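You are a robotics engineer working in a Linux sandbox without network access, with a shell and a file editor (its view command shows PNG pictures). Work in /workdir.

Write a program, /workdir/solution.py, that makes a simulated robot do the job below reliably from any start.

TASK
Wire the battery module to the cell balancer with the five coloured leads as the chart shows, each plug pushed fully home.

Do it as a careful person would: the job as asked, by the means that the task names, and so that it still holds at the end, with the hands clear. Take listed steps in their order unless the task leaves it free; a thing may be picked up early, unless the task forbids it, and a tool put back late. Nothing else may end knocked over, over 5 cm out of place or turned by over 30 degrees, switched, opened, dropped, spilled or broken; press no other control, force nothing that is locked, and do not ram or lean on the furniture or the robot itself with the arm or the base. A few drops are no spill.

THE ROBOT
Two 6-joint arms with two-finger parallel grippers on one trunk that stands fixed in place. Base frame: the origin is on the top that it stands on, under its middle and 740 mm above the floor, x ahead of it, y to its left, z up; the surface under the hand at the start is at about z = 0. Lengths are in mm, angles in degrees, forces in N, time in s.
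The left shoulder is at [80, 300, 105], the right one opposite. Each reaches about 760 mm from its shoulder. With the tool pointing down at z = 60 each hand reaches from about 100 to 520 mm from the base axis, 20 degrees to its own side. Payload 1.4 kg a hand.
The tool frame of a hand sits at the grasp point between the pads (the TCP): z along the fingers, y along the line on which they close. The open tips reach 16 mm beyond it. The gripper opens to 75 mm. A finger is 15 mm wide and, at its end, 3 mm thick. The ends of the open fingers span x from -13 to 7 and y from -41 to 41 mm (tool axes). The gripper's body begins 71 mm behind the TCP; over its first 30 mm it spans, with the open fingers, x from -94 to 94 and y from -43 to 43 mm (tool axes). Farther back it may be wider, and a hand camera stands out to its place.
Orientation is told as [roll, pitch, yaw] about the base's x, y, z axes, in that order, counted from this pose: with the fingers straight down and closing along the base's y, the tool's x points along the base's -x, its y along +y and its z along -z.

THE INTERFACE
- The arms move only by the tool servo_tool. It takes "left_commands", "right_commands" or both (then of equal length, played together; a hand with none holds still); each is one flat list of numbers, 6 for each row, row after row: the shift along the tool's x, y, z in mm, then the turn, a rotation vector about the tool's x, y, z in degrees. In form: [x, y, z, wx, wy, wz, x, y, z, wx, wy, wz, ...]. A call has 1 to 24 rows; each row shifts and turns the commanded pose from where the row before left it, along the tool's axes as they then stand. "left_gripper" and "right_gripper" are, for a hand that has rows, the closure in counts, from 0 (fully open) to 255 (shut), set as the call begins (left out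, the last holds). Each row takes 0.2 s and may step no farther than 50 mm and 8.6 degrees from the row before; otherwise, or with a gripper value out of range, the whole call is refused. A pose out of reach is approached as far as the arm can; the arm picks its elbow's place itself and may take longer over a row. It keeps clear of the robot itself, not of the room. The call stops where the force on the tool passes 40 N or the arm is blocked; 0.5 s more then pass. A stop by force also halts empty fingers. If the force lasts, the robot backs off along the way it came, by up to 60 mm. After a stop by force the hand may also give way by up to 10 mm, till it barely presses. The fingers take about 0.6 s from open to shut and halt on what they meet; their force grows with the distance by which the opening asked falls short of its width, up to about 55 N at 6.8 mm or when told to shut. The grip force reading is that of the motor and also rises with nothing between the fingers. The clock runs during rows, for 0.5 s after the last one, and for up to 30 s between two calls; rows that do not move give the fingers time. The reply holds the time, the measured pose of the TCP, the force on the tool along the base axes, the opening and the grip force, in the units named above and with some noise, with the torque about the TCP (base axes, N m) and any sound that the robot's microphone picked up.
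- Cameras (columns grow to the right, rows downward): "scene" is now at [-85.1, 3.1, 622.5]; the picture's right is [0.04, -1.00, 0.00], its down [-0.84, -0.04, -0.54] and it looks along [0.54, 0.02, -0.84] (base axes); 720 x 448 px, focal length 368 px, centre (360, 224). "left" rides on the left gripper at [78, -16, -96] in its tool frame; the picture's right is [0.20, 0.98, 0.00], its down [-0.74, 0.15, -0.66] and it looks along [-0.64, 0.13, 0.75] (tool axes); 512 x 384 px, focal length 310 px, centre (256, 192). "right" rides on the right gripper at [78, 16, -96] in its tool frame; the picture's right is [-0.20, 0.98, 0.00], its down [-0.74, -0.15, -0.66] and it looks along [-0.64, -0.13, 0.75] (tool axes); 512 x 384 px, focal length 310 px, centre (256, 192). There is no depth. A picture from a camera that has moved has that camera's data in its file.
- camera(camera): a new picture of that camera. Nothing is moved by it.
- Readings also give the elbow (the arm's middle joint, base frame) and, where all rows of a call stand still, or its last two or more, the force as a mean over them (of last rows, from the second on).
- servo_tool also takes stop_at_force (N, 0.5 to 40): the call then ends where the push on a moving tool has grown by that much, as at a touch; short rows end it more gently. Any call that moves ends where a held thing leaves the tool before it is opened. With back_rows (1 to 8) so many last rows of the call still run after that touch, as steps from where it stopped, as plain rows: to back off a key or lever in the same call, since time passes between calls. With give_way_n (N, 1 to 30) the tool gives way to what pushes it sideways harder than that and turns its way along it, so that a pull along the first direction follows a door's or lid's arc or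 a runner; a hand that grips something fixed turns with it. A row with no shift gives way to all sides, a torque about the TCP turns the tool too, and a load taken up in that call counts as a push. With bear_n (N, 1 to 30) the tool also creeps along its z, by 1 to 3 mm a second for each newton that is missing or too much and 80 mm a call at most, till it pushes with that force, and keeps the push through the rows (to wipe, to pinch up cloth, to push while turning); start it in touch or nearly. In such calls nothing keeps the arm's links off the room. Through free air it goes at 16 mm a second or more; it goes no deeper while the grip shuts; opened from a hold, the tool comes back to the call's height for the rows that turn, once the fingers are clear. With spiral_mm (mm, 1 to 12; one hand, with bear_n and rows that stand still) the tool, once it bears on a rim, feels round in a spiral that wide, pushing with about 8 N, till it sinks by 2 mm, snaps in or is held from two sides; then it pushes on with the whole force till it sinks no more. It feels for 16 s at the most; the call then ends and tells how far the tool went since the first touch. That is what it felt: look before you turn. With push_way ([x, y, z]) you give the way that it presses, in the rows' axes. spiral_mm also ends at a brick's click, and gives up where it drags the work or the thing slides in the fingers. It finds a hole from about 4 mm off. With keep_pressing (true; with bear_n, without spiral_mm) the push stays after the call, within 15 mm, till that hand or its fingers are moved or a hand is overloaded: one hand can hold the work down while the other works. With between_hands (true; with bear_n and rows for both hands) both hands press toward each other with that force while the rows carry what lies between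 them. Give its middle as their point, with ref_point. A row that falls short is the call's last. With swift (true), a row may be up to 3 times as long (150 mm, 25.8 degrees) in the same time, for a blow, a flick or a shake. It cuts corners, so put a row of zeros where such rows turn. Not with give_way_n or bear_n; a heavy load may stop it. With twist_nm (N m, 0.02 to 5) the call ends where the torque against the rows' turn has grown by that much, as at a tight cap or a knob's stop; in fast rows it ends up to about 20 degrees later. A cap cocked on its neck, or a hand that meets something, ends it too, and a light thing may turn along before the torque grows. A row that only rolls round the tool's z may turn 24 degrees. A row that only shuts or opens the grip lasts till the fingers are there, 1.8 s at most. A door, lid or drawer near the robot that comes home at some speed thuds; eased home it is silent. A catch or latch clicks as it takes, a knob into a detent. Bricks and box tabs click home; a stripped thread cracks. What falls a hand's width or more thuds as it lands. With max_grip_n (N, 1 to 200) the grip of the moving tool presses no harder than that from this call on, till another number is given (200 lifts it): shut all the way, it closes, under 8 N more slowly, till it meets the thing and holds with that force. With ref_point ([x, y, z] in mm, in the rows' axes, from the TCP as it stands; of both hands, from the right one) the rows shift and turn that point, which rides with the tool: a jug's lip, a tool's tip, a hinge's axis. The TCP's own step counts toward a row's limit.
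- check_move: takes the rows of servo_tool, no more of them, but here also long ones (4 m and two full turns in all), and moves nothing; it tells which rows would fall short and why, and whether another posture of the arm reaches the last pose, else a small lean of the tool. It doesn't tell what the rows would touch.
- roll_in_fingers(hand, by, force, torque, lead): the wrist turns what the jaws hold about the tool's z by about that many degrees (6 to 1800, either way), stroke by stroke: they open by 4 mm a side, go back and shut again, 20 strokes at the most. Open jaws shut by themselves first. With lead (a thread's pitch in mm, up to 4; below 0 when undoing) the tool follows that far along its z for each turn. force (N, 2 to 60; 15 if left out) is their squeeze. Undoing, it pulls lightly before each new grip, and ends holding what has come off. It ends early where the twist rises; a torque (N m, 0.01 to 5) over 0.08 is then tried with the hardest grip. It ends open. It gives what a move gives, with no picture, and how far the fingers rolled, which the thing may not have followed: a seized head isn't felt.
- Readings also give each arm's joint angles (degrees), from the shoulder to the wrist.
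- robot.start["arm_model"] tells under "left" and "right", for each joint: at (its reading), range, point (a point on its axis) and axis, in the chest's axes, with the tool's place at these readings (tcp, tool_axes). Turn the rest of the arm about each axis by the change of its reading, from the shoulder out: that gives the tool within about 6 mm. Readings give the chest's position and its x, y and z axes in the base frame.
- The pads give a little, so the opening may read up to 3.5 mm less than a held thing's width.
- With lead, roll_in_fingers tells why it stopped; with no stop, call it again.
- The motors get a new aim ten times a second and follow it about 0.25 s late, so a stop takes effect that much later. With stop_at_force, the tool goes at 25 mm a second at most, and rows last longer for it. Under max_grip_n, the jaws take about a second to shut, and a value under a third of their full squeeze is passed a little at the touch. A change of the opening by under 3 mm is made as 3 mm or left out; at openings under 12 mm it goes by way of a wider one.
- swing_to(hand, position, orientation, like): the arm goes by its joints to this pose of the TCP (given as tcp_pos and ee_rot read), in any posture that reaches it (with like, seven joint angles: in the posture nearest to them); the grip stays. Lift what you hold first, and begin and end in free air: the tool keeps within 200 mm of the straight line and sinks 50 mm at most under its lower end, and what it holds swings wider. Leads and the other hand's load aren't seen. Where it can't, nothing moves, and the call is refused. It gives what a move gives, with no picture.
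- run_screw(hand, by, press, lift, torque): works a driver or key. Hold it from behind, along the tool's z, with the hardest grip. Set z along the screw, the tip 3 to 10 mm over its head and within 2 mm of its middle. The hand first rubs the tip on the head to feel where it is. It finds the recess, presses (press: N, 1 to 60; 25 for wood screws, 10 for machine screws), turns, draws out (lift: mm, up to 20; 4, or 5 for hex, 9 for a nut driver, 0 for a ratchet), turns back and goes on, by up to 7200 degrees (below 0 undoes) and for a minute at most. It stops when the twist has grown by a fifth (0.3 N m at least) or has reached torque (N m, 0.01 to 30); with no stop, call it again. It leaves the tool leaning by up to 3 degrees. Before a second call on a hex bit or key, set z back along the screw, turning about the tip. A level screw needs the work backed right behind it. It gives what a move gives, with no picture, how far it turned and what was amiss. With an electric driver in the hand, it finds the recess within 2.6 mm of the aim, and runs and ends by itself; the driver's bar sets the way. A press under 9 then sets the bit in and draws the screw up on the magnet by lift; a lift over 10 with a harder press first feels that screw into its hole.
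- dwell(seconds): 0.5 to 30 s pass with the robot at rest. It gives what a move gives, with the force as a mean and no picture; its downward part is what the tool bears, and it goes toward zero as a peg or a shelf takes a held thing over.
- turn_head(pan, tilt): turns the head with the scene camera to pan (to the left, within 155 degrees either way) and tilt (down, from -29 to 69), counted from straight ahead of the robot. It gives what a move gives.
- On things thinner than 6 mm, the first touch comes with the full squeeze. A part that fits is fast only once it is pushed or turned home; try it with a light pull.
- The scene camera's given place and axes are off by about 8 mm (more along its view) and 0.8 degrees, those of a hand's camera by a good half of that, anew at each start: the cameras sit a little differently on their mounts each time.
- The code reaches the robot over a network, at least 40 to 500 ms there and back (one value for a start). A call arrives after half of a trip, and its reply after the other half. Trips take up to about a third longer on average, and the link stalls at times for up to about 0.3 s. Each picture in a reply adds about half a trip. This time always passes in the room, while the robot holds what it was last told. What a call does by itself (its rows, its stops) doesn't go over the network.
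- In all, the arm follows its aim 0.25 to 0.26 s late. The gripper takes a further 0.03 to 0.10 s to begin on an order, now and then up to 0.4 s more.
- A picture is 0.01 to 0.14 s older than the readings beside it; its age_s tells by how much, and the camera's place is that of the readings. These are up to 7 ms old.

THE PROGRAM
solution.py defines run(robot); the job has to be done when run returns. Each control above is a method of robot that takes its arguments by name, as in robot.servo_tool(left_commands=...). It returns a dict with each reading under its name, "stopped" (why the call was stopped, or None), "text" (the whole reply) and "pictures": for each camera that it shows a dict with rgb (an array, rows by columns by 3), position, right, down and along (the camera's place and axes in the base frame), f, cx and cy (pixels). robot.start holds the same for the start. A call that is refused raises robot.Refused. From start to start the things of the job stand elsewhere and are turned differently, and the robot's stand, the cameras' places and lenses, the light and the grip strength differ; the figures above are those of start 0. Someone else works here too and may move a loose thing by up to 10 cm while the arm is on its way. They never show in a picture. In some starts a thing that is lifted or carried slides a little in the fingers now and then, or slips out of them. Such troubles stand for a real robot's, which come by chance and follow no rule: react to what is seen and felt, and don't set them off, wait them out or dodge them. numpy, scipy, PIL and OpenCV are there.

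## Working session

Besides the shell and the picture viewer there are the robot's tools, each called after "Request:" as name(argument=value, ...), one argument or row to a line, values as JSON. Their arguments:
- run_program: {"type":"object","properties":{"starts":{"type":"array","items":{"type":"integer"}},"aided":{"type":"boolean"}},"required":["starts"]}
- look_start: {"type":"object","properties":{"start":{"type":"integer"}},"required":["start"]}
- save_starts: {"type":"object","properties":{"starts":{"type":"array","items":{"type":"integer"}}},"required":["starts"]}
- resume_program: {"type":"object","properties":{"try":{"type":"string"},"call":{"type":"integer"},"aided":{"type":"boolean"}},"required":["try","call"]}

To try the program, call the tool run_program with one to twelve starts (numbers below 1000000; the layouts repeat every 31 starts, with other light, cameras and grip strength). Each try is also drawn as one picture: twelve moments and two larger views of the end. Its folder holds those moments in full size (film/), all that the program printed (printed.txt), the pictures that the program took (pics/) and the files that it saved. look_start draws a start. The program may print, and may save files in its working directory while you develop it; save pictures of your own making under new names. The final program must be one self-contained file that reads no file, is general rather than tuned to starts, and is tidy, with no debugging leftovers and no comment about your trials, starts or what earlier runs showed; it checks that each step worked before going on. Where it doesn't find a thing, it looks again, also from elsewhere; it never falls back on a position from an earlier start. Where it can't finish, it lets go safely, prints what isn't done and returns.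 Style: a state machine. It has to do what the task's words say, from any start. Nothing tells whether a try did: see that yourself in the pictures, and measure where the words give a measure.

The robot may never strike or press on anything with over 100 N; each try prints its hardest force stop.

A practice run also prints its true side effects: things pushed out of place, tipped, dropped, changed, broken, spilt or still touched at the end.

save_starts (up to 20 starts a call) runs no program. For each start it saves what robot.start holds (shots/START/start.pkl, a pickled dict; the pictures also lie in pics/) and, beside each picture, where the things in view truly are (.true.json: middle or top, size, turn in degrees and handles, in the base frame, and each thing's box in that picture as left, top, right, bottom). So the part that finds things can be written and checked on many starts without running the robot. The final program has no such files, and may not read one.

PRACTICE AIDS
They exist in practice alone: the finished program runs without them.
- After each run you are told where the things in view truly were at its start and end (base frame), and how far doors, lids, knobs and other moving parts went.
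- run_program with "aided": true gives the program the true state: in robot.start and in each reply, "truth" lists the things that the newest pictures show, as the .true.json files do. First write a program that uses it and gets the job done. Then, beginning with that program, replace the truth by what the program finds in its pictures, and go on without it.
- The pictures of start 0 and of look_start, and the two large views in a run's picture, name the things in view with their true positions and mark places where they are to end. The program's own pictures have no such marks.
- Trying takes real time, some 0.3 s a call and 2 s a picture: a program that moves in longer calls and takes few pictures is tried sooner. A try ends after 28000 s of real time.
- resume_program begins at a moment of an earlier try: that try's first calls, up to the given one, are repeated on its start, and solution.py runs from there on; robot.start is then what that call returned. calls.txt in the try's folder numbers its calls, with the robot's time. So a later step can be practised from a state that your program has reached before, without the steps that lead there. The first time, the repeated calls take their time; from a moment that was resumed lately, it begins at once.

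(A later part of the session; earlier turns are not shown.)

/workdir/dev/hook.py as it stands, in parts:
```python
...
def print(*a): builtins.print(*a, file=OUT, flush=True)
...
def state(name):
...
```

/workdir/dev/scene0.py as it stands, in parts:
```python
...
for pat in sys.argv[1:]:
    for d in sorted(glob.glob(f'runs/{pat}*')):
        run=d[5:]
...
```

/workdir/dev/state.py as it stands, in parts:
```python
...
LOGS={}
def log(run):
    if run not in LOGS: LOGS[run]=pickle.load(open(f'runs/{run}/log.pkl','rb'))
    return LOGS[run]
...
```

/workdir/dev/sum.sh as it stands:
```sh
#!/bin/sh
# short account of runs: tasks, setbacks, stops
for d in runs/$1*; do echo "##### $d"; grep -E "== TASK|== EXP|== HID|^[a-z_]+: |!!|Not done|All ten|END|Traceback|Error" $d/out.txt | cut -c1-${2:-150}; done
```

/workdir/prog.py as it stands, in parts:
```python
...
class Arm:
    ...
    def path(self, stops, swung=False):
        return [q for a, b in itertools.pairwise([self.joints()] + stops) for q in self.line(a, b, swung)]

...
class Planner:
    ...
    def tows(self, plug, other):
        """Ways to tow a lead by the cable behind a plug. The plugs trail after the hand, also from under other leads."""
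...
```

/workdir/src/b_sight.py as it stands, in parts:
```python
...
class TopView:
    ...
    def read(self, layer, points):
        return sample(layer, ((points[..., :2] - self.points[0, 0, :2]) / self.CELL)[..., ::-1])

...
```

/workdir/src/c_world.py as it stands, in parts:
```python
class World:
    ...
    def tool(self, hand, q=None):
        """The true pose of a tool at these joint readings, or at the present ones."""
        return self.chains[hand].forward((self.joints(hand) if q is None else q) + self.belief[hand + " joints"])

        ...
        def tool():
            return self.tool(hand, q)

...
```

Request:
run_program(
  starts=[184,215,152,144,148,149,130,139],
  aided=true,
)

```text
start 184: the program ran to its end; ended at 791 s after 469 calls; force stops 0; side effects: none; picture: runs/026_start184/film.png
truly, at the start (base frame, mm): black balance lead middle [349.0, 252.0, 3.0]; black banana plug middle [447.0, 213.0, 6.0], turned -128.0 degrees; black banana plug middle [415.0, 162.0, 6.0], turned -132.0 degrees; white balance lead middle [203.0, 71.0, 2.0]; white banana plug middle [307.0, 37.0, 6.0], turned -127.0 degrees; white banana plug middle [266.0, -19.0, 6.0], turned -127.0 degrees; yellow balance lead middle [511.0, 359.0, 2.0]; yellow banana plug middle [592.0, 284.0, 6.0], turned -151.0 degrees; yellow banana plug middle [531.0, 251.0, 6.0], turned -151.0 degrees; blue balance lead middle [150.0, -45.0, 2.0]; blue banana plug middle [251.0, -88.0, 6.0], turned -132.0 degrees; blue banana plug middle [205.0, -140.0, 6.0], turned -132.0 degrees; red balance lead middle [298.0, 177.0, 2.0]; red banana plug middle [389.0, 117.0, 6.0], turned -141.0 degrees; red banana plug middle [334.0, 73.0, 6.0], turned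 -142.0 degrees; tapped module middle [568.0, 64.0, 57.0], turned -117.0 degrees
truly, at the end (base frame, mm): black balance lead middle [381.0, 132.0, 25.0]; black banana plug middle [530.0, 159.0, 40.0], turned -117.0 degrees; black banana plug middle [382.0, 14.0, 40.0], turned -135.0 degrees; white balance lead middle [366.0, 118.0, 22.0]; white banana plug middle [515.0, 129.0, 40.0], turned -117.0 degrees; white banana plug middle [358.0, -10.0, 40.0], turned -135.0 degrees; yellow balance lead middle [361.0, 82.0, 32.0]; yellow banana plug middle [334.0, -34.0, 40.0], turned -135.0 degrees; yellow banana plug middle [500.0, 99.0, 40.0], turned -117.0 degrees; blue balance lead middle [339.0, 62.0, 37.0]; blue banana plug middle [310.0, -58.0, 40.0], turned -135.0 degrees; blue banana plug middle [484.0, 68.0, 40.0], turned -117.0 degrees; red balance lead middle [315.0, 41.0, 19.0]; red banana plug middle [469.0, 38.0, 40.0], turned -117.0 degrees; red banana plug middle [286.0, -82.0, 40.0], turned -135.0 degrees
seated 10 setbacks 5

start 215: the program ran to its end; ended at 803 s after 447 calls; force stops 0; side effects: none; picture: runs/026_start215/film.png
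truly, at the start (base frame, mm): black balance lead middle [349.0, 252.0, 3.0]; black banana plug middle [447.0, 213.0, 6.0], turned -128.0 degrees; black banana plug middle [415.0, 162.0, 6.0], turned -132.0 degrees; white balance lead middle [203.0, 71.0, 2.0]; white banana plug middle [307.0, 37.0, 6.0], turned -127.0 degrees; white banana plug middle [266.0, -19.0, 6.0], turned -127.0 degrees; yellow balance lead middle [511.0, 359.0, 2.0]; yellow banana plug middle [592.0, 284.0, 6.0], turned -151.0 degrees; yellow banana plug middle [531.0, 251.0, 6.0], turned -151.0 degrees; blue balance lead middle [150.0, -45.0, 2.0]; blue banana plug middle [251.0, -88.0, 6.0], turned -132.0 degrees; blue banana plug middle [205.0, -140.0, 6.0], turned -132.0 degrees; red balance lead middle [298.0, 177.0, 2.0]; red banana plug middle [389.0, 117.0, 6.0], turned -141.0 degrees; red banana plug middle [334.0, 73.0, 6.0], turned -142.0 degrees; tapped module middle [568.0, 64.0, 57.0], turned -117.0 degrees
truly, at the end (base frame, mm): black balance lead middle [383.0, 142.0, 21.0]; black banana plug middle [530.0, 159.0, 40.0], turned -117.0 degrees; black banana plug middle [382.0, 14.0, 40.0], turned -135.0 degrees; white balance lead middle [370.0, 121.0, 24.0]; white banana plug middle [515.0, 129.0, 40.0], turned -117.0 degrees; white banana plug middle [358.0, -10.0, 40.0], turned -135.0 degrees; yellow balance lead middle [361.0, 81.0, 32.0]; yellow banana plug middle [334.0, -34.0, 40.0], turned -135.0 degrees; yellow banana plug middle [499.0, 99.0, 40.0], turned -117.0 degrees; blue balance lead middle [340.0, 63.0, 35.0]; blue banana plug middle [310.0, -58.0, 40.0], turned -135.0 degrees; blue banana plug middle [484.0, 68.0, 40.0], turned -117.0 degrees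; red balance lead middle [315.0, 41.0, 19.0]; red banana plug middle [469.0, 38.0, 40.0], turned -117.0 degrees; red banana plug middle [286.0, -82.0, 40.0], turned -135.0 degrees
seated 10 setbacks 4

start 152: the program ran to its end; ended at 875 s after 417 calls; force stops 0; side effects: none; picture: runs/026_start152/film.png
truly, at the start (base frame, mm): black balance lead middle [251.0, 5.0, 2.0]; black banana plug middle [359.0, 28.0, 6.0], turned -97.0 degrees; black banana plug middle [351.0, -41.0, 6.0], turned -97.0 degrees; white balance lead middle [201.0, -287.0, 2.0]; white banana plug middle [275.0, -206.0, 6.0], turned -61.0 degrees; white banana plug middle [309.0, -267.0, 6.0], turned -61.0 degrees; yellow balance lead middle [314.0, 139.0, 2.0]; yellow banana plug middle [395.0, 214.0, 6.0], turned -66.0 degrees; yellow banana plug middle [423.0, 150.0, 6.0], turned -66.0 degrees; blue balance lead middle [281.0, -421.0, 2.0]; blue banana plug middle [380.0, -373.0, 6.0], turned -83.0 degrees; blue banana plug middle [389.0, -442.0, 6.0], turned -83.0 degrees; red balance lead middle [271.0, -155.0, 2.0]; red banana plug middle [373.0, -125.0, 6.0], turned -86.0 degrees; red banana plug middle [378.0, -194.0, 6.0], turned -86.0 degrees; tapped module middle [497.0, -14.0, 57.0], turned -85.0 degrees
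truly, at the end (base frame, mm): black balance lead middle [323.0, -63.0, 19.0]; black banana plug middle [414.0, 46.0, 40.0], turned -84.0 degrees; black banana plug middle [410.0, -170.0, 40.0], turned -90.0 degrees; white balance lead middle [342.0, -109.0, 30.0]; white banana plug middle [410.0, -204.0, 40.0], turned -90.0 degrees; white banana plug middle [417.0, 13.0, 40.0], turned -84.0 degrees; yellow balance lead middle [338.0, -127.0, 31.0]; yellow banana plug middle [410.0, -238.0, 40.0], turned -91.0 degrees; yellow banana plug middle [420.0, -21.0, 40.0], turned -84.0 degrees; blue balance lead middle [338.0, -158.0, 33.0]; blue banana plug middle [410.0, -272.0, 40.0], turned -90.0 degrees; blue banana plug middle [423.0, -55.0, 40.0], turned -84.0 degrees; red balance lead middle [331.0, -190.0, 19.0]; red banana plug middle [427.0, -89.0, 40.0], turned -84.0 degrees; red banana plug middle [410.0, -306.0, 40.0], turned -89.0 degrees
seated 10 setbacks 1

start 144: the program ran to its end; ended at 812 s after 496 calls; force stops 0; side effects: none; picture: runs/026_start144/film.png
truly, at the start (base frame, mm): black balance lead middle [236.0, 74.0, 2.0]; black banana plug middle [328.0, 134.0, 6.0], turned -76.0 degrees; black banana plug middle [345.0, 66.0, 6.0], turned -76.0 degrees; white balance lead middle [202.0, -111.0, 4.0]; white banana plug middle [311.0, -103.0, 6.0], turned -100.0 degrees; white banana plug middle [295.0, -169.0, 6.0], turned -108.0 degrees; yellow balance lead middle [304.0, 284.0, 2.0]; yellow banana plug middle [414.0, 291.0, 6.0], turned -105.0 degrees; yellow banana plug middle [396.0, 224.0, 6.0], turned -105.0 degrees; blue balance lead middle [308.0, -286.0, 2.0]; blue banana plug middle [418.0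, -292.0, 6.0], turned -112.0 degrees; blue banana plug middle [392.0, -357.0, 6.0], turned -112.0 degrees; red balance lead middle [234.0, -37.0, 2.0]; red banana plug middle [333.0, 10.0, 6.0], turned -83.0 degrees; red banana plug middle [341.0, -59.0, 6.0], turned -84.0 degrees; tapped module middle [478.0, 82.0, 57.0], turned -95.0 degrees
truly, at the end (base frame, mm): black balance lead middle [323.0, 44.0, 19.0]; black banana plug middle [406.0, 156.0, 40.0], turned -94.0 degrees; black banana plug middle [410.0, -70.0, 40.0], turned -90.0 degrees; white balance lead middle [321.0, 9.0, 20.0]; white banana plug middle [404.0, 122.0, 40.0], turned -94.0 degrees; white banana plug middle [410.0, -104.0, 40.0], turned -90.0 degrees; yellow balance lead middle [328.0, -19.0, 32.0]; yellow banana plug middle [410.0, -138.0, 40.0], turned -91.0 degrees; yellow banana plug middle [401.0, 88.0, 40.0], turned -94.0 degrees; blue balance lead middle [330.0, -53.0, 29.0]; blue banana plug middle [410.0, -172.0, 40.0], turned -90.0 degrees; blue banana plug middle [398.0, 54.0, 40.0], turned -94.0 degrees; red balance lead middle [319.0, -94.0, 18.0]; red banana plug middle [396.0, 20.0, 40.0], turned -94.0 degrees; red banana plug middle [410.0, -206.0, 40.0], turned -90.0 degrees
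seated 10 setbacks 3

start 148: the program ran to its end; ended at 1002 s after 608 calls; force stops 0; side effects: none; picture: runs/026_start148/film.png
truly, at the start (base frame, mm): black balance lead middle [212.0, 110.0, 2.0]; black banana plug middle [322.0, 114.0, 6.0], turned -107.0 degrees; black banana plug middle [302.0, 47.0, 6.0], turned -107.0 degrees; white balance lead middle [215.0, -109.0, 3.0]; white banana plug middle [325.0, -118.0, 6.0], turned -112.0 degrees; white banana plug middle [296.0, -182.0, 6.0], turned -115.0 degrees; yellow balance lead middle [342.0, 249.0, 2.0]; yellow banana plug middle [447.0, 282.0, 6.0], turned -91.0 degrees; yellow banana plug middle [446.0, 212.0, 6.0], turned -91.0 degrees; blue balance lead middle [367.0, -294.0, 2.0]; blue banana plug middle [470.0, -255.0, 6.0], turned -88.0 degrees; blue banana plug middle [472.0, -324.0, 6.0], turned -88.0 degrees; red balance lead middle [209.0, -35.0, 3.0]; red banana plug middle [313.0, 5.0, 6.0], turned -88.0 degrees; red banana plug middle [314.0, -66.0, 6.0], turned -86.0 degrees; tapped module middle [472.0, 83.0, 57.0], turned -91.0 degrees
truly, at the end (base frame, mm): black balance lead middle [316.0, 40.0, 20.0]; black banana plug middle [396.0, 152.0, 40.0], turned -90.0 degrees; black banana plug middle [410.0, -70.0, 40.0], turned -90.0 degrees; white balance lead middle [316.0, 4.0, 20.0]; white banana plug middle [395.0, 118.0, 40.0], turned -90.0 degrees; white banana plug middle [410.0, -104.0, 40.0], turned -90.0 degrees; yellow balance lead middle [325.0, -24.0, 34.0]; yellow banana plug middle [410.0, -138.0, 40.0], turned -91.0 degrees; yellow banana plug middle [395.0, 84.0, 40.0], turned -90.0 degrees; blue balance lead middle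 [325.0, -57.0, 30.0]; blue banana plug middle [410.0, -172.0, 40.0], turned -90.0 degrees; blue banana plug middle [394.0, 50.0, 40.0], turned -90.0 degrees; red balance lead middle [316.0, -96.0, 17.0]; red banana plug middle [394.0, 16.0, 40.0], turned -91.0 degrees; red banana plug middle [410.0, -206.0, 40.0], turned -90.0 degrees
seated 10 setbacks 6

start 149: the program ran to its end; ended at 882 s after 495 calls; force stops 1, the hardest at 40 N; side effects: none; picture: runs/026_start149/film.png
truly, at the start (base frame, mm): black balance lead middle [229.0, 150.0, 2.0]; black banana plug middle [336.0, 178.0, 6.0], turned -94.0 degrees; black banana plug middle [331.0, 108.0, 6.0], turned -94.0 degrees; white balance lead middle [186.0, -85.0, 3.0]; white banana plug middle [286.0, -60.0, 6.0], turned -99.0 degrees; white banana plug middle [292.0, -122.0, 6.0], turned -92.0 degrees; yellow balance lead middle [319.0, 333.0, 2.0]; yellow banana plug middle [429.0, 329.0, 6.0], turned -111.0 degrees; yellow banana plug middle [404.0, 264.0, 6.0], turned -111.0 degrees; blue balance lead middle [377.0, -220.0, 2.0]; blue banana plug middle [493.0, -208.0, 6.0], turned -115.0 degrees; blue banana plug middle [464.0, -271.0, 6.0], turned -115.0 degrees; red balance lead middle [245.0, 0.0, 4.0]; red banana plug middle [337.0, 62.0, 6.0], turned -75.0 degrees; red banana plug middle [354.0, -6.0, 6.0], turned -75.0 degrees; tapped module middle [472.0, 124.0, 57.0], turned -93.0 degrees
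truly, at the end (base frame, mm): black balance lead middle [317.0, 89.0, 19.0]; black banana plug middle [399.0, 196.0, 40.0], turned -93.0 degrees; black banana plug middle [410.0, -20.0, 40.0], turned -90.0 degrees; white balance lead middle [319.0, 46.0, 21.0]; white banana plug middle [397.0, 162.0, 40.0], turned -93.0 degrees; white banana plug middle [410.0, -54.0, 40.0], turned -90.0 degrees; yellow balance lead middle [326.0, 28.0, 34.0]; yellow banana plug middle [410.0, -88.0, 40.0], turned -90.0 degrees; yellow banana plug middle [395.0, 128.0, 40.0], turned -93.0 degrees; blue balance lead middle [325.0, -13.0, 30.0]; blue banana plug middle [410.0, -122.0, 40.0], turned -90.0 degrees; blue banana plug middle [394.0, 94.0, 40.0], turned -93.0 degrees; red balance lead middle [315.0, -49.0, 16.0]; red banana plug middle [392.0, 60.0, 40.0], turned -93.0 degrees; red banana plug middle [410.0, -156.0, 40.0], turned -90.0 degrees
seated 10 setbacks 5

start 130: the program ran to its end; ended at 1065 s after 575 calls; force stops 0; side effects: bw white lead is still touched; picture: runs/026_start130/film.png
truly, at the start (base frame, mm): black balance lead middle [207.0, 124.0, 2.0]; black banana plug middle [317.0, 133.0, 6.0], turned -104.0 degrees; black banana plug middle [300.0, 65.0, 6.0], turned -104.0 degrees; white balance lead middle [232.0, -160.0, 2.0]; white banana plug middle [333.0, -116.0, 6.0], turned -86.0 degrees; white banana plug middle [338.0, -186.0, 6.0], turned -86.0 degrees; yellow balance lead middle [340.0, 255.0, 2.0]; yellow banana plug middle [418.0, 333.0, 6.0], turned -64.0 degrees; yellow banana plug middle [449.0, 270.0, 6.0], turned -64.0 degrees; blue balance lead middle [368.0, -277.0, 2.0]; blue banana plug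 middle [477.0, -287.0, 6.0], turned -114.0 degrees; blue banana plug middle [449.0, -351.0, 6.0], turned -114.0 degrees; red balance lead middle [201.0, -24.0, 2.0]; red banana plug middle [299.0, 24.0, 6.0], turned -82.0 degrees; red banana plug middle [309.0, -45.0, 6.0], turned -82.0 degrees; tapped module middle [481.0, 81.0, 57.0], turned -92.0 degrees
truly, at the end (base frame, mm): black balance lead middle [321.0, 41.0, 18.0]; black banana plug middle [406.0, 151.0, 40.0], turned -91.0 degrees; black banana plug middle [410.0, -70.0, 40.0], turned -90.0 degrees; white balance lead middle [174.0, 458.0, 121.0]; yellow balance lead middle [326.0, -26.0, 30.0]; yellow banana plug middle [410.0, -138.0, 40.0], turned -91.0 degrees; yellow banana plug middle [402.0, 83.0, 40.0], turned -91.0 degrees; blue balance lead middle [368.0, -277.0, 2.0]; blue banana plug middle [477.0, -287.0, 6.0], turned -114.0 degrees; blue banana plug middle [449.0, -351.0, 6.0], turned -114.0 degrees; red balance lead middle [320.0, -98.0, 18.0]; red banana plug middle [402.0, 15.0, 40.0], turned -91.0 degrees; red banana plug middle [410.0, -206.0, 40.0], turned -90.0 degrees
seated 6 setbacks 14

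start 139: the program ran to its end; ended at 655 s after 407 calls; force stops 0; side effects: none; picture: runs/026_start139/film.png
truly, at the start (base frame, mm): black balance lead middle [229.0, 74.0, 2.0]; black banana plug middle [331.0, 106.0, 6.0], turned -88.0 degrees; black banana plug middle [335.0, 36.0, 6.0], turned -96.0 degrees; white balance lead middle [258.0, -191.0, 2.0]; white banana plug middle [337.0, -115.0, 6.0], turned -65.0 degrees; white banana plug middle [367.0, -179.0, 6.0], turned -65.0 degrees; yellow balance lead middle [247.0, 235.0, 2.0]; yellow banana plug middle [348.0, 280.0, 6.0], turned -85.0 degrees; yellow banana plug middle [354.0, 210.0, 6.0], turned -85.0 degrees; blue balance lead middle [284.0, -350.0, 2.0]; blue banana plug middle [372.0, -285.0, 6.0], turned -72.0 degrees; blue banana plug middle [394.0, -351.0, 6.0], turned -72.0 degrees; red balance lead middle [251.0, -30.0, 2.0]; red banana plug middle [355.0, 5.0, 6.0], turned -90.0 degrees; red banana plug middle [355.0, -65.0, 6.0], turned -90.0 degrees; tapped module middle [469.0, 81.0, 57.0], turned -89.0 degrees
truly, at the end (base frame, mm): black balance lead middle [313.0, 35.0, 20.0]; black banana plug middle [391.0, 148.0, 40.0], turned -89.0 degrees; black banana plug middle [410.0, -70.0, 40.0], turned -90.0 degrees; white balance lead middle [332.0, -6.0, 29.0]; white banana plug middle [410.0, -104.0, 40.0], turned -90.0 degrees; white banana plug middle [391.0, 114.0, 40.0], turned -89.0 degrees; yellow balance lead middle [322.0, -29.0, 34.0]; yellow banana plug middle [410.0, -138.0, 40.0], turned -91.0 degrees; yellow banana plug middle [392.0, 80.0, 40.0], turned -89.0 degrees; blue balance lead middle [323.0, -61.0, 31.0]; blue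 banana plug middle [410.0, -172.0, 40.0], turned -90.0 degrees; blue banana plug middle [392.0, 46.0, 40.0], turned -89.0 degrees; red balance lead middle [314.0, -101.0, 18.0]; red banana plug middle [392.0, 12.0, 40.0], turned -89.0 degrees; red banana plug middle [410.0, -206.0, 40.0], turned -90.0 degrees
seated 10 setbacks 1
```

```bash
cd /workdir && sh dev/sum.sh 026_start130 150; for s in 184 215 148 149; do sh dev/sum.sh 026_start$s 140 | grep -vE "== TASK Plugg|EXPECT|HIDDEN|gaps"; done
```

```text
##### runs/026_start130
  == TASK Plugg red cover 0.0 (312 22 6 h7) right module lean 0 cost 2
  == TASK Plugg red cover 0.0 (326 -56 6 h-15) left balancer lean -15 cost 24
  == TASK Plugg black cover 0.0 (334 126 6 h-15) right module lean 0 cost 14
  == TASK Plugg black cover 0.0 (313 51 6 h-38) left balancer lean 0 cost 1
  == TASK Drawi white cover 0.0 (173 -156 6 h85) left DRAW to (67 -128 6 h73) cost 180
  == EXPECT (242 -129 6 h-0) (231 -168 6 h-11) [[67.0, -0.0, 167.0], [59.0, -13.0, 145.0]]
  == HIDDEN white (306 372 6 h-67)
  == TASK Drawi white cover 0.0 (283 428 6 h-68) left DRAW to (349 491 6 h-10) cost 722
  == EXPECT (363 482 6 h-23) (306 372 6 h-67) [[2.0, -10.0, 25.0], [0.0, -10.0, 0.0]]
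  == TASK Drawi white cover 0.5 (329 198 6 h135) left DRAW to (227 246 6 h125) cost 1369
  == EXPECT (217 259 6 h127) (280 105 6 h135) [[-14.0, -3.0, -154.0], [16.0, -0.0, 179.0]]
  == HIDDEN white (274 411 6 h-88)
  == TASK Plugg yellow cover 0.0 (370 198 6 h-15) left module lean 30 cost 7
  == HIDDEN white (578 -308 6 h0)
  == TASK Plugg yellow cover 0.0 (437 311 6 h53) left balancer lean 0 cost -8
enter: the plug has slipped in the fingers
  == HIDDEN white (247 331 6 h-95)
  == TASK Plugg yellow cover 0.0 (464 306 6 h45) left balancer lean -15 cost 62
approach: the plug isn't where it was seen
  == HIDDEN white (505 -308 6 h180)
  == TASK Drawi yellow cover 0.0 (408 262 6 h20) left DRAW to (365 287 6 h-12) cost 36
  == EXPECT (436 298 6 h28) [[0.0, -10.0, 0.0], [0.0, -10.0, 0.0]]
  == HIDDEN white (505 -308 6 h180)
  == TASK Plugg yellow cover 0.0 (420 291 6 h30) left balancer lean -15 cost 63
  == HIDDEN white (209 314 6 h-101)
  == TASK Drawi white cover 0.0 (219 367 6 h80) left DRAW to (296 388 6 h58) cost 1030
  == EXPECT (244 367 6 h-119) (209 314 6 h-101) [[0.0, -10.0, 0.0], [0.0, -10.0, 0.0]]
  == HIDDEN white (649 -310 6 h0)
  == TASK Drawi white cover 0.0 (611 -310 6 h0) right DRAW to (586 -353 6 h47) cost 1329
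  == EXPECT (617 -334 6 h22) (556 -302 6 h-180) [[0.0, -28.0, 0.0], [0.0, -28.0, 0.0]]
  == HIDDEN white (715 -312 6 h0)
  == TASK Drawi white cover 0.0 (678 -312 6 h-180) right DRAW to (618 -534 6 h99) cost 1145
  == EXPECT (603 -411 6 h107) (706 -339 6 h22) [[67.0, -0.0, 167.0], [-59.0, -13.0, -145.0]]
  == HIDDEN white (723 -312 6 h0)
  == TASK Drawi white cover 0.0 (538 -308 6 h-3) right DRAW to (316 -368 6 h9) cost 512
  == EXPECT (498 -335 6 h9) (461 -304 6 h69) [[0.0, -10.0, 0.0], [0.0, -10.0, 0.0]]
  == HIDDEN white (721 -312 6 h0)
  == TASK Drawi white cover 0.0 (590 -310 6 h0) right DRAW to (427 -473 6 h38) cost 1129
  == EXPECT (533 -396 6 h32) (539 -315 6 h156) [[0.0, -28.0, 0.0], [0.0, -28.0, 0.0]]
  == HIDDEN white (647 -310 6 h0)
  == TASK Drawi white cover 0.0 (610 -310 6 h-180) right DRAW to (646 -445 6 h118) cost 2084
  == EXPECT (621 -393 6 h122) (647 -310 6 h0) [[67.0, -0.0, 167.0], [67.0, -0.0, 167.0]]
  == HIDDEN white (723 -312 6 h0)
  == TASK Drawi white cover 0.0 (590 -310 6 h0) right DRAW to (475 -509 6 h50) cost 1417
  == EXPECT (565 -411 6 h43) (538 -324 6 h148) [[0.0, -28.0, 0.0], [0.0, -28.0, 0.0]]
  == HIDDEN white (723 -312 6 h0)
  == TASK Drawi white cover 0.0 (589 -310 6 h0) right DRAW to (474 -509 6 h49) cost 2013
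  == EXPECT (565 -411 6 h43) (536 -325 6 h147) [[0.0, -28.0, 0.0], [0.0, -28.0, 0.0]]
Not done: white lead to the module, white lead to the balancer, blue lead to the module, blue lead to the balancer
END t 1065.5 cpu 220 setbacks 14
##### runs/026_start184
  == TASK Drawi white cover 0.0 (186 130 6 h14) left DRAW to (271 278 6 h-37) cost 98
lift: the hand is held back
shed: the lead is caught
  == TASK Drawi white cover 0.0 (274 128 6 h-10) left DRAW to (274 178 6 h-55) cost 37
  == TASK Drawi blue cover 0.0 (148 14 6 h-25) right DRAW to (185 150 6 h-62) cost 82
All ten plugs are home.
END t 790.8 cpu 56 setbacks 5
##### runs/026_start215
  == TASK Drawi white cover 0.0 (208 128 6 h-26) right DRAW to (252 292 6 h-70) cost 204
  == TASK Drawi blue cover 0.0 (161 8 6 h-32) left DRAW to (161 118 6 h-58) cost 86
enter: the hand touches a box
  == TASK Press blue cover 1.0 (319 -62 40 h-45) left balancer lean -42 cost 163
All ten plugs are home.
END t 802.9 cpu 59 setbacks 4
##### runs/026_start148
  == TASK Drawi white cover 0.0 (214 -46 6 h-12) left DRAW to (129 101 6 h-33) cost 108
  == TASK Drawi white cover 0.0 (147 94 6 h-48) left DRAW to (122 137 6 h-46) cost 74
  == TASK Drawi yellow cover 0.0 (298 290 6 h33) left DRAW to (243 385 6 h4) cost 71
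  == TASK Drawi blue cover 0.0 (329 -323 6 h-40) right DRAW to (292 -459 6 h-1) cost 81
  == TASK Press blue cover 1.0 (427 -163 40 h1) left balancer lean 0 cost 0
let_go: a pose is out of reach
All ten plugs are home.
END t 1002.1 cpu 76 setbacks 6
##### runs/026_start149
      !! stop stopped in row 2 (left hand): the force on the tool passed its limit at 40 N (the readings are from after the 
  == TASK Press black cover 1.0 (430 -24 40 h-1) right balancer lean 0 cost 4
  == TASK Drawi white cover 0.0 (211 -93 6 h-34) left DRAW to (105 -121 6 h-13) cost 104
  == TASK Drawi white cover 0.0 (242 -40 6 h-31) left DRAW to (157 107 6 h-38) cost 121
  == TASK Drawi white cover 0.0 (155 102 6 h-19) left DRAW to (168 150 6 h-27) cost 68
  == TASK Drawi blue cover 0.0 (322 -216 6 h76) right DRAW to (267 -311 6 h110) cost 72
All ten plugs are home.
END t 881.5 cpu 63 setbacks 5
```

View /workdir/runs/026_start130/film.png

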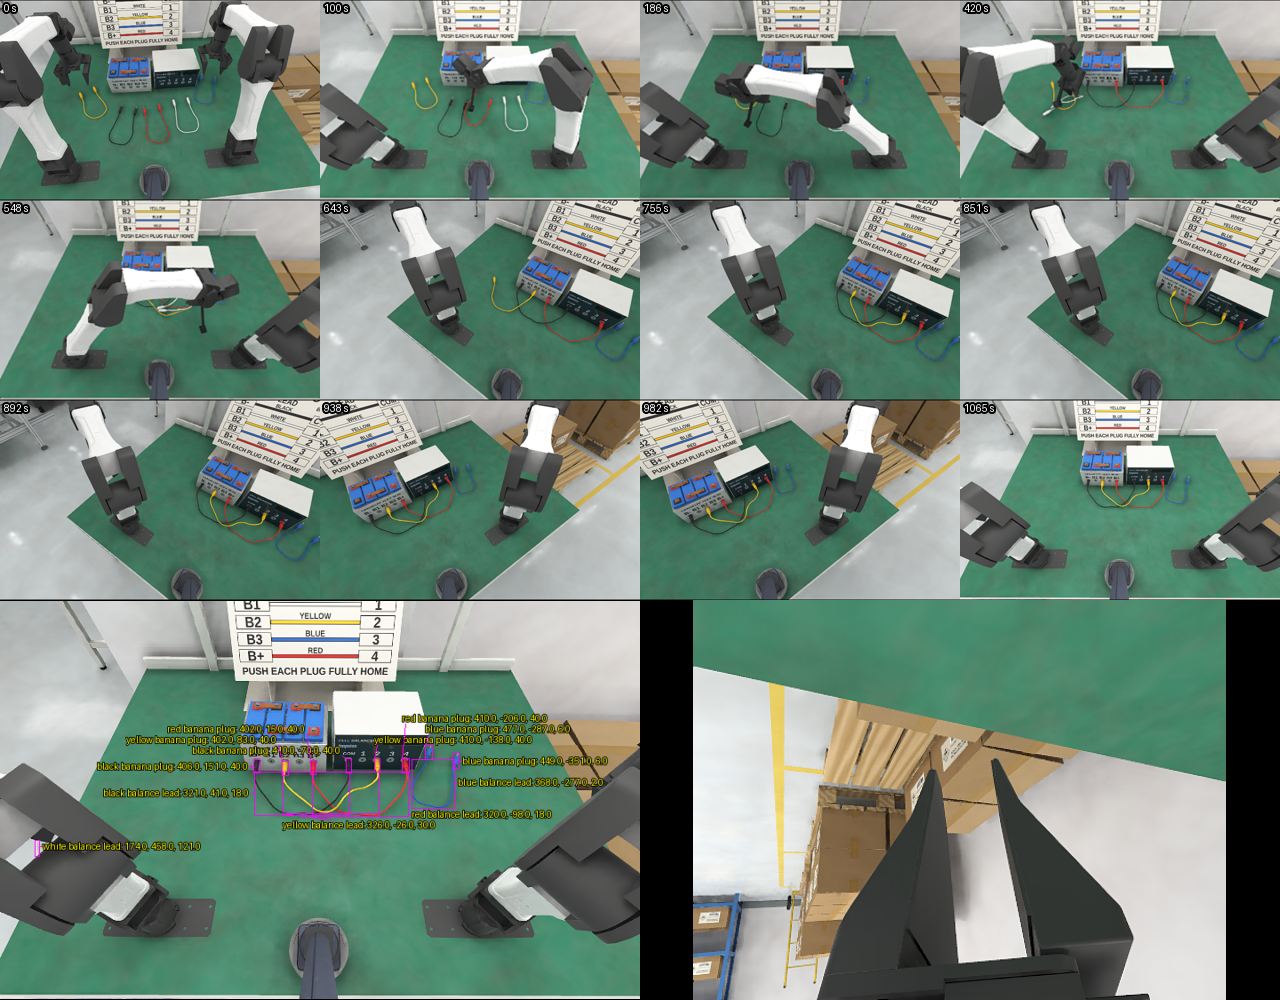

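```bash
cd /workdir && n=$(grep -n "TASK Drawi white" runs/026_start130/out.txt | head -1 | cut -d: -f1); sed -n "$n,+32p" runs/026_start130/out.txt | cut -c1-170; cat dev/film.py; ls runs/026_start130/film | head -30; python3 - <<'EOF'
import sys; sys.path.insert(0,'dev')
from state import *
L=log('026_start130')
for i in range(150,200):
    n,k,r=L[i]
    T=[(t['name'][6:12],np.round(t['centre']).tolist()) for t in r.get('truth',[]) if 'white' in t['name']]
    if 170<=i<=196: print(i,n,k.get('left_gripper'),r['time'],r['left_tcp_pos'],r['left_ee_rot'],r['left_width'],T)
EOF
```

```text
  == TASK Drawi white cover 0.0 (173 -156 6 h85) left DRAW to (67 -128 6 h73) cost 180
  == EXPECT (242 -129 6 h-0) (231 -168 6 h-11) [[67.0, -0.0, 167.0], [59.0, -13.0, 145.0]]
[156] t=266.4 draw_clear
      move n=35 at [ 173.8 -144.1   58.2] err [ 0.1  3.1 -1.6] 
      move n=5 at [ 176.3 -149.1   37.2] err [ 2.6 -1.9  2.4] 
      creep err [-0.5  1.1  0.1] 
      creep err [-0.8  1.2  9. ] 
      move n=2 at [ 172.7 -147.7   20.9] err [-1.1 -0.5 -5.9] 
      move n=2 at [ 162.2 -142.9   21. ] err [ 1.2  1.  -5.8] 
      move n=2 at [ 132.1 -134.7   21.8] err [ 0.6  1.6 -5. ] 
      move n=2 at [  99.5 -127.3   22.4] err [ 0.7  0.5 -4.4] 
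      move n=2 at [  76.3 -120.5   22.4] err [ 0.2  1.4 -4.4] 
      move n=2 at [  72.9 -122.2   21.7] err [ 0.3 -1.1 -0. ] 
      move n=1 at [  72.8 -123.    20.8] err [ 0.1 -1.9  4. ] 
[169] t=297.1 withdraw
      move n=4 at [  73.1 -124.    88.2] err [-1.   1.7 -6.8] 
      move n=39 at [191.7 487.3 167.4] err [-0.3 -1.1 -2.6] 
[174] t=312.1 survey
      fit[175] balancer n=146 hits=1.00 ok d=[-0.  -0.8  0.1] [-0.  0. -0.]
      fit[175] module n=151 hits=0.86 ok d=[-0.   0.  -0.1] [-0. -0. -0.]
      plugs white 0.78(289 413 6 h-68)
      plugs yellow 0.80(442 332 6 h0) 0.75(468 266 6 h7)
      plugs blue 0.88(457 -361 6 h-23) 0.75(485 -297 6 h-23)
      order yellow blue white
  == HIDDEN white (306 372 6 h-67)
      order white yellow blue
  == TASK Drawi white cover 0.0 (283 428 6 h-68) left DRAW to (349 491 6 h-10) cost 722
  == EXPECT (363 482 6 h-23) (306 372 6 h-67) [[2.0, -10.0, 25.0], [0.0, -10.0, 0.0]]
[175] t=312.1 draw_clear
      move n=21 at [282.3 428.8  58.2] err [ 0.6 -0.4 -1.4] 
      move n=5 at [281.3 429.3  34.2] err [-0.5  0.1 -0.4] 
      creep err [1.  0.  1.5] 
      creep err [3.7 1.5 7.6] 
# film.py RUN [FROM TO]: the head pictures at each survey, cropped to the work, with the task chosen -> tmp/a.png
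import sys,pickle,glob,re; import numpy as np, cv2
d=glob.glob(f'runs/{sys.argv[1]}*')[0]; L=pickle.load(open(d+'/log.pkl','rb')); a,b=(map(int,sys.argv[2:4]) if len(sys.argv)>2 else (0,9999)); items=[]
for l in open(d+'/out.txt'):
    m=re.match(r'\[(\d+)\] t=\S+ (\w+)',l)
    if m and m[2]=='survey': items.append([int(m[1])+1,''])
    if '== TASK' in l: w=l.split(); items[-1][1]=' '.join([w[2][:4],w[3],w[10][0]]+([w[11][:3],w[13]] if w[2]!='Drawi' else []))
out=[]
for i,t in items:
    if not a<=i<=b or i>=len(L) or 'scene' not in L[i][2]['pictures']: continue
    p=L[i][2]['pictures']['scene']; im=cv2.imdecode(p['rgb'],1)[...,::-1]; im=(255*(im/255.)**.85).astype(np.uint8)
    R=np.array([p['right'],p['down'],p['along']]); g=np.stack(np.meshgrid(np.linspace(430,-430,430),np.linspace(540,100,220),[0]),-1)[:,:,0][...,[1,0,2]]
    c=(g-p['position'])@R.T; uv=(c[...,:2]/c[...,2:]*p['f']+(p['cx'],p['cy'])).astype(np.float32); im=cv2.remap(im,uv,None,cv2.INTER_CUBIC)
    cv2.putText(im,f'{i} {t}',(3,213),0,.5,(255,255,0),1,cv2.LINE_AA); out.append(im)
cols=4 if len(out)>6 else min(3,len(out)); out+=[0*out[0]]*(-len(out)%cols); cv2.imwrite('tmp/a.png',np.vstack([np.hstack(out[i:i+cols]) for i in range(0,len(out),cols)]))
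00_0s.png
01_100s.png
02_186s.png
03_420s.png
04_548s.png
05_643s.png
06_755s.png
07_851s.png
08_892s.png
09_938s.png
10_982s.png
11_1065s.png
170 servo_tool 176 298.6 [82.1, -116.6, 18.7] [-1.0, -44.4, -130.7] 22.9 [('balanc', [100.0, -146.0, 4.0]), ('banana', [236.0, -128.0, 6.0]), ('banana', [169.0, -191.0, 6.0])]
171 servo_tool None 300.2 [81.1, -115.4, 85.5] [-2.8, -43.8, -129.8] 22.9 [('balanc', [95.0, -143.0, 37.0]), ('banana', [218.0, -131.0, 8.0]), ('banana', [163.0, -195.0, 7.0])]
172 servo_tool None 305.9 [265.4, 153.3, 140.6] [-6.2, -27.1, -23.5] 22.9 [('balanc', [248.0, 107.0, 80.0]), ('banana', [215.0, 98.0, 14.0]), ('banana', [214.0, 1.0, 8.0])]
173 servo_tool None 311.4 [184.6, 482.2, 163.3] [-1.6, -22.6, 56.8] 22.9 [('balanc', [204.0, 471.0, 92.0]), ('banana', [209.0, 432.0, 19.0]), ('banana', [271.0, 418.0, 9.0])]
174 servo_tool None 312.1 [184.3, 482.4, 163.3] [-1.6, -22.6, 56.7] 22.9 [('balanc', [203.0, 471.0, 92.0]), ('banana', [209.0, 432.0, 19.0]), ('banana', [271.0, 418.0, 9.0])]Traceback (most recent call last):
  File "<stdin>", line 7, in <module>
KeyError: 'time'
```

```bash
cd /workdir && python3 - <<'EOF'
import sys; sys.path.insert(0,'dev')
from state import *
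L=log('026_start130')
for i in range(157,172):
    n,k,r=L[i]
    T=[(t['name'][6:12],np.round(t['centre']).tolist()) for t in r.get('truth',[]) if 'white' in t['name']]
    if 'time' in r: print(i,n,k.get('left_gripper'),r['time'],r['left_tcp_pos'],r['left_ee_rot'],r['left_width'],T)
print([(i,k['camera']) for i,(n,k,r) in enumerate(L) if n=='camera' and 170<i<330])
a=[cv2.imread(f'runs/026_start130/film/{f}') for f in ('03_420s.png','04_548s.png')]; print(a[0].shape)
h,w=a[0].shape[:2]
cv2.imwrite('tmp/b.png',np.hstack([cv2.resize(a[0][int(h*.15):int(h*.7),int(w*.15):int(w*.55)],(600,520),interpolation=cv2.INTER_CUBIC),cv2.resize(a[1][int(h*.25):int(h*.8),int(w*.35):int(w*.8)],(660,520),interpolation=cv2.INTER_CUBIC)]))
EOF
```

```text
157 servo_tool 159 278.4 [252.3, 138.1, 121.0] [-3.4, -31.2, -17.6] 28.5 [('balanc', [232.0, -160.0, 2.0]), ('banana', [333.0, -116.0, 6.0]), ('banana', [338.0, -186.0, 6.0])]
158 servo_tool 159 282.3 [181.3, -133.2, 53.5] [-2.0, -42.2, -92.5] 28.5 [('balanc', [232.0, -160.0, 2.0]), ('banana', [333.0, -116.0, 6.0]), ('banana', [338.0, -186.0, 6.0])]
159 servo_tool None 284.1 [183.9, -138.1, 32.5] [-1.1, -43.4, -93.6] 28.5 [('balanc', [232.0, -160.0, 2.0]), ('banana', [333.0, -116.0, 6.0]), ('banana', [338.0, -186.0, 6.0])]
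160 servo_tool None 285.9 [180.7, -135.1, 18.3] [-1.9, -42.7, -92.9] 28.5 [('balanc', [232.0, -160.0, 2.0]), ('banana', [333.0, -116.0, 6.0]), ('banana', [338.0, -186.0, 6.0])]
161 servo_tool None 287.6 [180.4, -135.0, 14.3] [-2.1, -42.5, -92.8] 28.5 [('balanc', [232.0, -160.0, 2.0]), ('banana', [333.0, -116.0, 6.0]), ('banana', [338.0, -186.0, 6.0])]
162 servo_tool 255 289.2 [179.2, -142.3, 14.2] [-1.9, -44.2, -93.2] 0.0 [('balanc', [222.0, -166.0, 4.0]), ('banana', [331.0, -118.0, 6.0]), ('banana', [320.0, -188.0, 6.0])]
163 servo_tool None 290.4 [180.2, -136.6, 16.5] [-2.7, -42.2, -92.6] 0.0 [('balanc', [221.0, -163.0, 4.0]), ('banana', [331.0, -118.0, 6.0]), ('banana', [318.0, -188.0, 6.0])]
164 servo_tool None 291.5 [169.6, -132.0, 16.8] [-2.5, -41.5, -97.2] 0.0 [('balanc', [214.0, -159.0, 4.0]), ('banana', [326.0, -119.0, 6.0]), ('banana', [311.0, -190.0, 6.0])]
165 servo_tool None 292.7 [139.6, -124.4, 18.2] [-2.6, -41.2, -108.3] 0.0 [('balanc', [178.0, -157.0, 4.0]), ('banana', [300.0, -123.0, 6.0]), ('banana', [265.0, -191.0, 6.0])]
166 servo_tool None 293.8 [107.1, -117.7, 19.4] [-3.1, -42.2, -120.0] 0.0 [('balanc', [143.0, -153.0, 4.0]), ('banana', [267.0, -126.0, 6.0]), ('banana', [226.0, -192.0, 6.0])]
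167 servo_tool None 295.0 [84.0, -111.4, 19.9] [-3.6, -43.1, -127.3] 0.0 [('balanc', [121.0, -148.0, 4.0]), ('banana', [244.0, -126.0, 6.0]), ('banana', [206.0, -191.0, 6.0])]
168 servo_tool None 296.1 [80.7, -113.1, 19.2] [-2.6, -44.0, -129.4] 0.0 [('balanc', [117.0, -148.0, 4.0]), ('banana', [241.0, -127.0, 6.0]), ('banana', [201.0, -191.0, 6.0])]
169 servo_tool None 297.1 [80.6, -113.9, 18.2] [-2.3, -44.2, -129.7] 0.0 [('balanc', [116.0, -149.0, 4.0]), ('banana', [241.0, -126.0, 6.0]), ('banana', [200.0, -191.0, 6.0])]
170 servo_tool 176 298.6 [82.1, -116.6, 18.7] [-1.0, -44.4, -130.7] 22.9 [('balanc', [100.0, -146.0, 4.0]), ('banana', [236.0, -128.0, 6.0]), ('banana', [169.0, -191.0, 6.0])]
171 servo_tool None 300.2 [81.1, -115.4, 85.5] [-2.8, -43.8, -129.8] 22.9 [('balanc', [95.0, -143.0, 37.0]), ('banana', [218.0, -131.0, 8.0]), ('banana', [163.0, -195.0, 7.0])]
[(175, 'scene'), (190, 'scene'), (192, 'scene'), (195, 'scene'), (198, 'left'), (215, 'scene'), (217, 'left'), (219, 'left'), (230, 'left'), (232, 'left'), (234, 'left'), (240, 'left'), (242, 'left'), (263, 'scene'), (265, 'scene'), (268, 'scene'), (271, 'left'), (273, 'left'), (290, 'left'), (292, 'left'), (294, 'left'), (300, 'left'), (319, 'scene'), (321, 'left'), (326, 'scene'), (328, 'scene')]
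(400, 640, 3)
```

```bash
cd /workdir && cat > dev/tows.py <<'EOF'
# tows.py RUN... : per drawing: pitch, width after shutting, how far the lead moved at shutting / opening / raising
import sys,glob,re; sys.path.insert(0,'dev')
from state import *
import state
for pat in sys.argv[1:]:
  for d in sorted(glob.glob(f'runs/{pat}*')):
    run=d[5:]
    if not os.path.exists(d+'/log.pkl'): continue
    txt=open(d+'/out.txt').read().splitlines(); L=None
    for l in txt:
        if 'TASK Drawi' in l: colour=l.split()[3]; hand=l.split()[10]
        m=re.match(r'\[(\d+)\] t=\S+ draw_clear',l)
        if m:
            L=L or log(run); i=int(m[1])+1
            while i<len(L) and L[i][1].get(hand+'_gripper')!=255: i+=1
            j=i+1
            while j<len(L) and L[j][1].get(hand+'_gripper') is None: j+=1
            if j+1>=len(L): continue
            def lead(k): return np.array(next((t['centre'] for t in L[k][2].get('truth',[]) if t['name']==colour+' balance lead'),[np.nan]*3))
            r=L[i][2]; tool=Rotation.from_euler('xyz',r[hand+'_ee_rot'],degrees=True).as_matrix()
            print(run,i,colour[:3],f"pitch {np.degrees(np.arccos(tool[2,2])):.0f} w {r[hand+'_width']} {L[j-1][2][hand+'_width']} f {r[hand+'_finger_force']:.0f} shut {norm(lead(i)-lead(i-1)):.0f} tow {norm(lead(j-1)-lead(i)):.0f}/{norm(np.subtract(L[j-1][2][hand+'_tcp_pos'],r[hand+'_tcp_pos'])):.0f} open {norm(lead(j)-lead(j-1)):.0f} raise {norm(lead(j+1)-lead(j)):.0f}")
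    state.LOGS.clear()
EOF
python3 dev/tows.py 023 024 025_start1 026 2>&1 | cut -c1-110
```

```text
023_start62 164 whi pitch 29 w 0.0 0.0 f 43 shut 4 tow 134/141 open 1 raise 0
023_start65 156 whi pitch 12 w 1.7 1.3 f 49 shut 2 tow 109/172 open 2 raise 11
023_start65 175 whi pitch 8 w 2.0 2.0 f 50 shut 7 tow 190/239 open 7 raise 0
023_start65 194 whi pitch 12 w 10.9 10.9 f 51 shut 1 tow 24/41 open 0 raise 0
023_start72 114 bla pitch 11 w 1.8 1.8 f 60 shut 1 tow 47/48 open 2 raise 0
023_start72 129 bla pitch 13 w 2.1 2.1 f 60 shut 1 tow 82/110 open 12 raise 37
023_start72 147 bla pitch 9 w 1.1 1.1 f 60 shut 2 tow 84/74 open 3 raise 0
023_start72 164 bla pitch 10 w 10.5 10.5 f 60 shut 0 tow 7/32 open 0 raise 0
023_start72 263 whi pitch 11 w 1.6 1.6 f 60 shut 5 tow 229/232 open 2 raise 0
023_start72 281 whi pitch 10 w 1.6 1.6 f 60 shut 5 tow 59/79 open 0 raise 0
023_start72 462 blu pitch 14 w 1.8 1.8 f 60 shut 1 tow 64/85 open 4 raise 0
023_start80 186 whi pitch 11 w 2.2 2.2 f 52 shut 6 tow 163/162 open 3 raise 0
023_start80 205 whi pitch 14 w 2.0 1.8 f 52 shut 1 tow 57/52 open 1 raise 0
023_start80 222 whi pitch 15 w 10.6 10.6 f 52 shut 0 tow 27/58 open 4 raise 2
023_start81 165 whi pitch 11 w 2.1 2.1 f 58 shut 2 tow 106/112 open 1 raise 0
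023_start81 293 whi pitch 12 w 2.1 2.1 f 58 shut 1 tow 24/52 open 5 raise 19
023_start81 523 yel pitch 11 w 1.8 1.8 f 58 shut 1 tow 20/50 open 13 raise 16
023_start82 88 red pitch 7 w 0.0 0.0 f 43 shut 0 tow 0/81 open 0 raise 0
023_start82 101 red pitch 11 w 0.0 0.0 f 39 shut 0 tow 0/81 open 0 raise 0
023_start82 116 red pitch 12 w 0.0 0.0 f 44 shut 0 tow 0/111 open 0 raise 0
023_start82 180 red pitch 8 w 3.1 2.8 f 57 shut 5 tow 76/84 open 2 raise 36
023_start82 202 bla pitch 12 w 0.0 0.0 f 43 shut 0 tow 1/169 open 0 raise 0
023_start84 170 whi pitch 29 w 0.0 0.0 f 47 shut 3 tow 80/76 open 1 raise 0
023_start84 287 yel pitch 8 w 2.1 2.0 f 60 shut 4 tow 135/136 open 3 raise 0
023_start86 216 whi pitch 12 w 2.2 2.2 f 52 shut 1 tow 201/199 open 1 raise 0
023_start86 235 whi pitch 28 w 0.9 0.9 f 52 shut 6 tow 124/142 open 2 raise 0
023_start86 342 yel pitch 12 w 2.2 2.2 f 52 shut 2 tow 97/114 open 1 raise 0
023_start86 458 blu pitch 10 w 2.0 1.1 f 52 shut 16 tow 99/102 open 0 raise 0
024_start81 170 whi pitch 11 w 1.8 1.3 f 58 shut 3 tow 139/140 open 1 raise 0
024_start82 245 whi pitch 18 w 1.4 1.1 f 57 shut 9 tow 175/236 open 1 raise 0
024_start87 158 whi pitch 11 w 2.2 1.1 f 52 shut 5 tow 77/105 open 9 raise 44
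024_start87 208 whi pitch 10 w 1.9 1.9 f 52 shut 3 tow 165/173 open 1 raise 1
024_start87 410 blu pitch 10 w 1.9 1.9 f 52 shut 8 tow 87/107 open 1 raise 0
024_start88 86 bla pitch 14 w 1.9 1.6 f 59 shut 4 tow 77/104 open 15 raise 46
024_start88 104 bla pitch 13 w 2.2 1.9 f 59 shut 1 tow 65/78 open 1 raise 0
024_start89 297 blu pitch 11 w 1.9 1.9 f 50 shut 12 tow 74/75 open 1 raise 0
024_start90 165 whi pitch 8 w 2.0 2.2 f 56 shut 3 tow 139/142 open 2 raise 0
024_start91 162 whi pitch 27 w 0.0 0.0 f 44 shut 2 tow 139/204 open 7 raise 27
024_start92 85 red pitch 11 w 2.4 2.2 f 60 shut 0 tow 116/199 open 6 raise 39
024_start92 103 red pitch 28 w 0.4 0.0 f 60 shut 2 tow 92/138 open 10 raise 21
024_start92 192 whi pitch 12 w 5.5 5.5 f 60 shut 1 tow 98/85 open 2 raise 0
025_start113 212 whi pitch 18 w 2.2 2.2 f 57 shut 4 tow 172/232 open 1 raise 0
025_start118 176 whi pitch 8 w 1.6 1.4 f 52 shut 1 tow 48/78 open 2 raise 29
025_start118 236 whi pitch 10 w 10.8 10.8 f 52 shut 1 tow 8/28 open 2 raise 0
025_start118 411 blu pitch 10 w 1.6 1.2 f 52 shut 4 tow 89/107 open 1 raise 0
025_start120 300 blu pitch 12 w 1.7 1.2 f 50 shut 2 tow 76/81 open 1 raise 0
025_start121 163 whi pitch 8 w 2.3 2.3 f 55 shut 2 tow 130/137 open 2 raise 1
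025_start122 151 whi pitch 8 w 1.9 1.9 f 56 shut 2 tow 153/171 open 2 raise 0
025_start122 311 blu pitch 10 w 2.2 2.2 f 56 shut 4 tow 151/149 open 1 raise 0
025_start123 118 red pitch 11 w 2.0 2.0 f 60 shut 5 tow 130/132 open 7 raise 0
025_start123 136 red pitch 11 w 1.8 2.0 f 60 shut 1 tow 159/174 open 0 raise 0
025_start153 156 whi pitch 9 w 2.3 2.3 f 56 shut 2 tow 153/172 open 3 raise 0
025_start153 326 blu pitch 10 w 2.3 2.3 f 56 shut 3 tow 149/149 open 1 raise 0
026_start130 162 whi pitch 44 w 0.0 0.0 f 45 shut 12 tow 107/103 open 16 raise 34
026_start130 180 whi pitch 11 w 10.4 10.4 f 58 shut 13 tow 79/92 open 2 raise 37
026_start130 204 whi pitch 8 w 1.9 1.5 f 58 shut 11 tow 77/112 open 4 raise 39
026_start130 337 yel pitch 7 w 2.6 2.6 f 25 shut 5 tow 18/48 open 9 raise 12
026_start130 396 whi pitch 8 w 0.0 0.0 f 46 shut 3 tow 37/69 open 7 raise 41
026_start130 416 whi pitch 30 w 0.0 0.0 f 44 shut 0 tow 0/53 open 0 raise 0
026_start130 439 whi pitch 46 w 0.0 0.0 f 44 shut 0 tow 0/224 open 0 raise 0
026_start130 463 whi pitch 13 w 0.0 0.0 f 44 shut 0 tow 0/233 open 0 raise 0
026_start130 487 whi pitch 30 w 0.0 0.0 f 45 shut 0 tow 0/235 open 0 raise 0
026_start130 511 whi pitch 46 w 0.0 0.0 f 45 shut 0 tow 0/134 open 0 raise 0
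026_start130 535 whi pitch 30 w 0.0 0.0 f 44 shut 0 tow 0/234 open 0 raise 0
026_start130 560 whi pitch 30 w 0.0 0.0 f 44 shut 0 tow 0/236 open 0 raise 0
026_start139 157 whi pitch 10 w 2.4 2.1 f 52 shut 3 tow 156/207 open 2 raise 0
026_start144 44 red pitch 12 w 1.6 1.2 f 57 shut 2 tow 72/83 open 1 raise 1
026_start144 233 whi pitch 18 w 1.8 1.8 f 57 shut 3 tow 181/230 open 2 raise 1
026_start148 264 whi pitch 12 w 2.0 2.0 f 53 shut 3 tow 168/170 open 2 raise 1
026_start148 281 whi pitch 13 w 2.2 2.0 f 52 shut 2 tow 39/49 open 4 raise 0
026_start148 369 yel pitch 12 w 2.0 2.0 f 52 shut 2 tow 102/113 open 1 raise 0
026_start148 481 blu pitch 10 w 1.7 1.4 f 52 shut 5 tow 128/135 open 1 raise 0
026_start149 177 whi pitch 8 w 1.6 1.2 f 52 shut 1 tow 67/106 open 1 raise 32
026_start149 194 whi pitch 8 w 2.2 2.2 f 52 shut 1 tow 144/171 open 5 raise 0
026_start149 210 whi pitch 7 w 2.2 2.2 f 52 shut 3 tow 38/43 open 4 raise 0
026_start149 398 blu pitch 10 w 1.9 1.9 f 52 shut 4 tow 84/107 open 0 raise 0
026_start152 166 whi pitch 8 w 2.2 2.2 f 55 shut 3 tow 137/137 open 6 raise 0
026_start184 151 whi pitch 8 w 1.6 1.6 f 56 shut 4 tow 151/170 open 2 raise 0
026_start184 231 whi pitch 10 w 1.2 1.2 f 57 shut 1 tow 35/51 open 17 raise 6
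026_start184 362 blu pitch 10 w 1.1 1.1 f 56 shut 7 tow 142/142 open 1 raise 1
026_start215 180 whi pitch 43 w 0.0 0.0 f 40 shut 4 tow 174/175 open 2 raise 0
026_start215 338 blu pitch 9 w 2.0 2.0 f 56 shut 3 tow 105/107 open 3 raise 0
```

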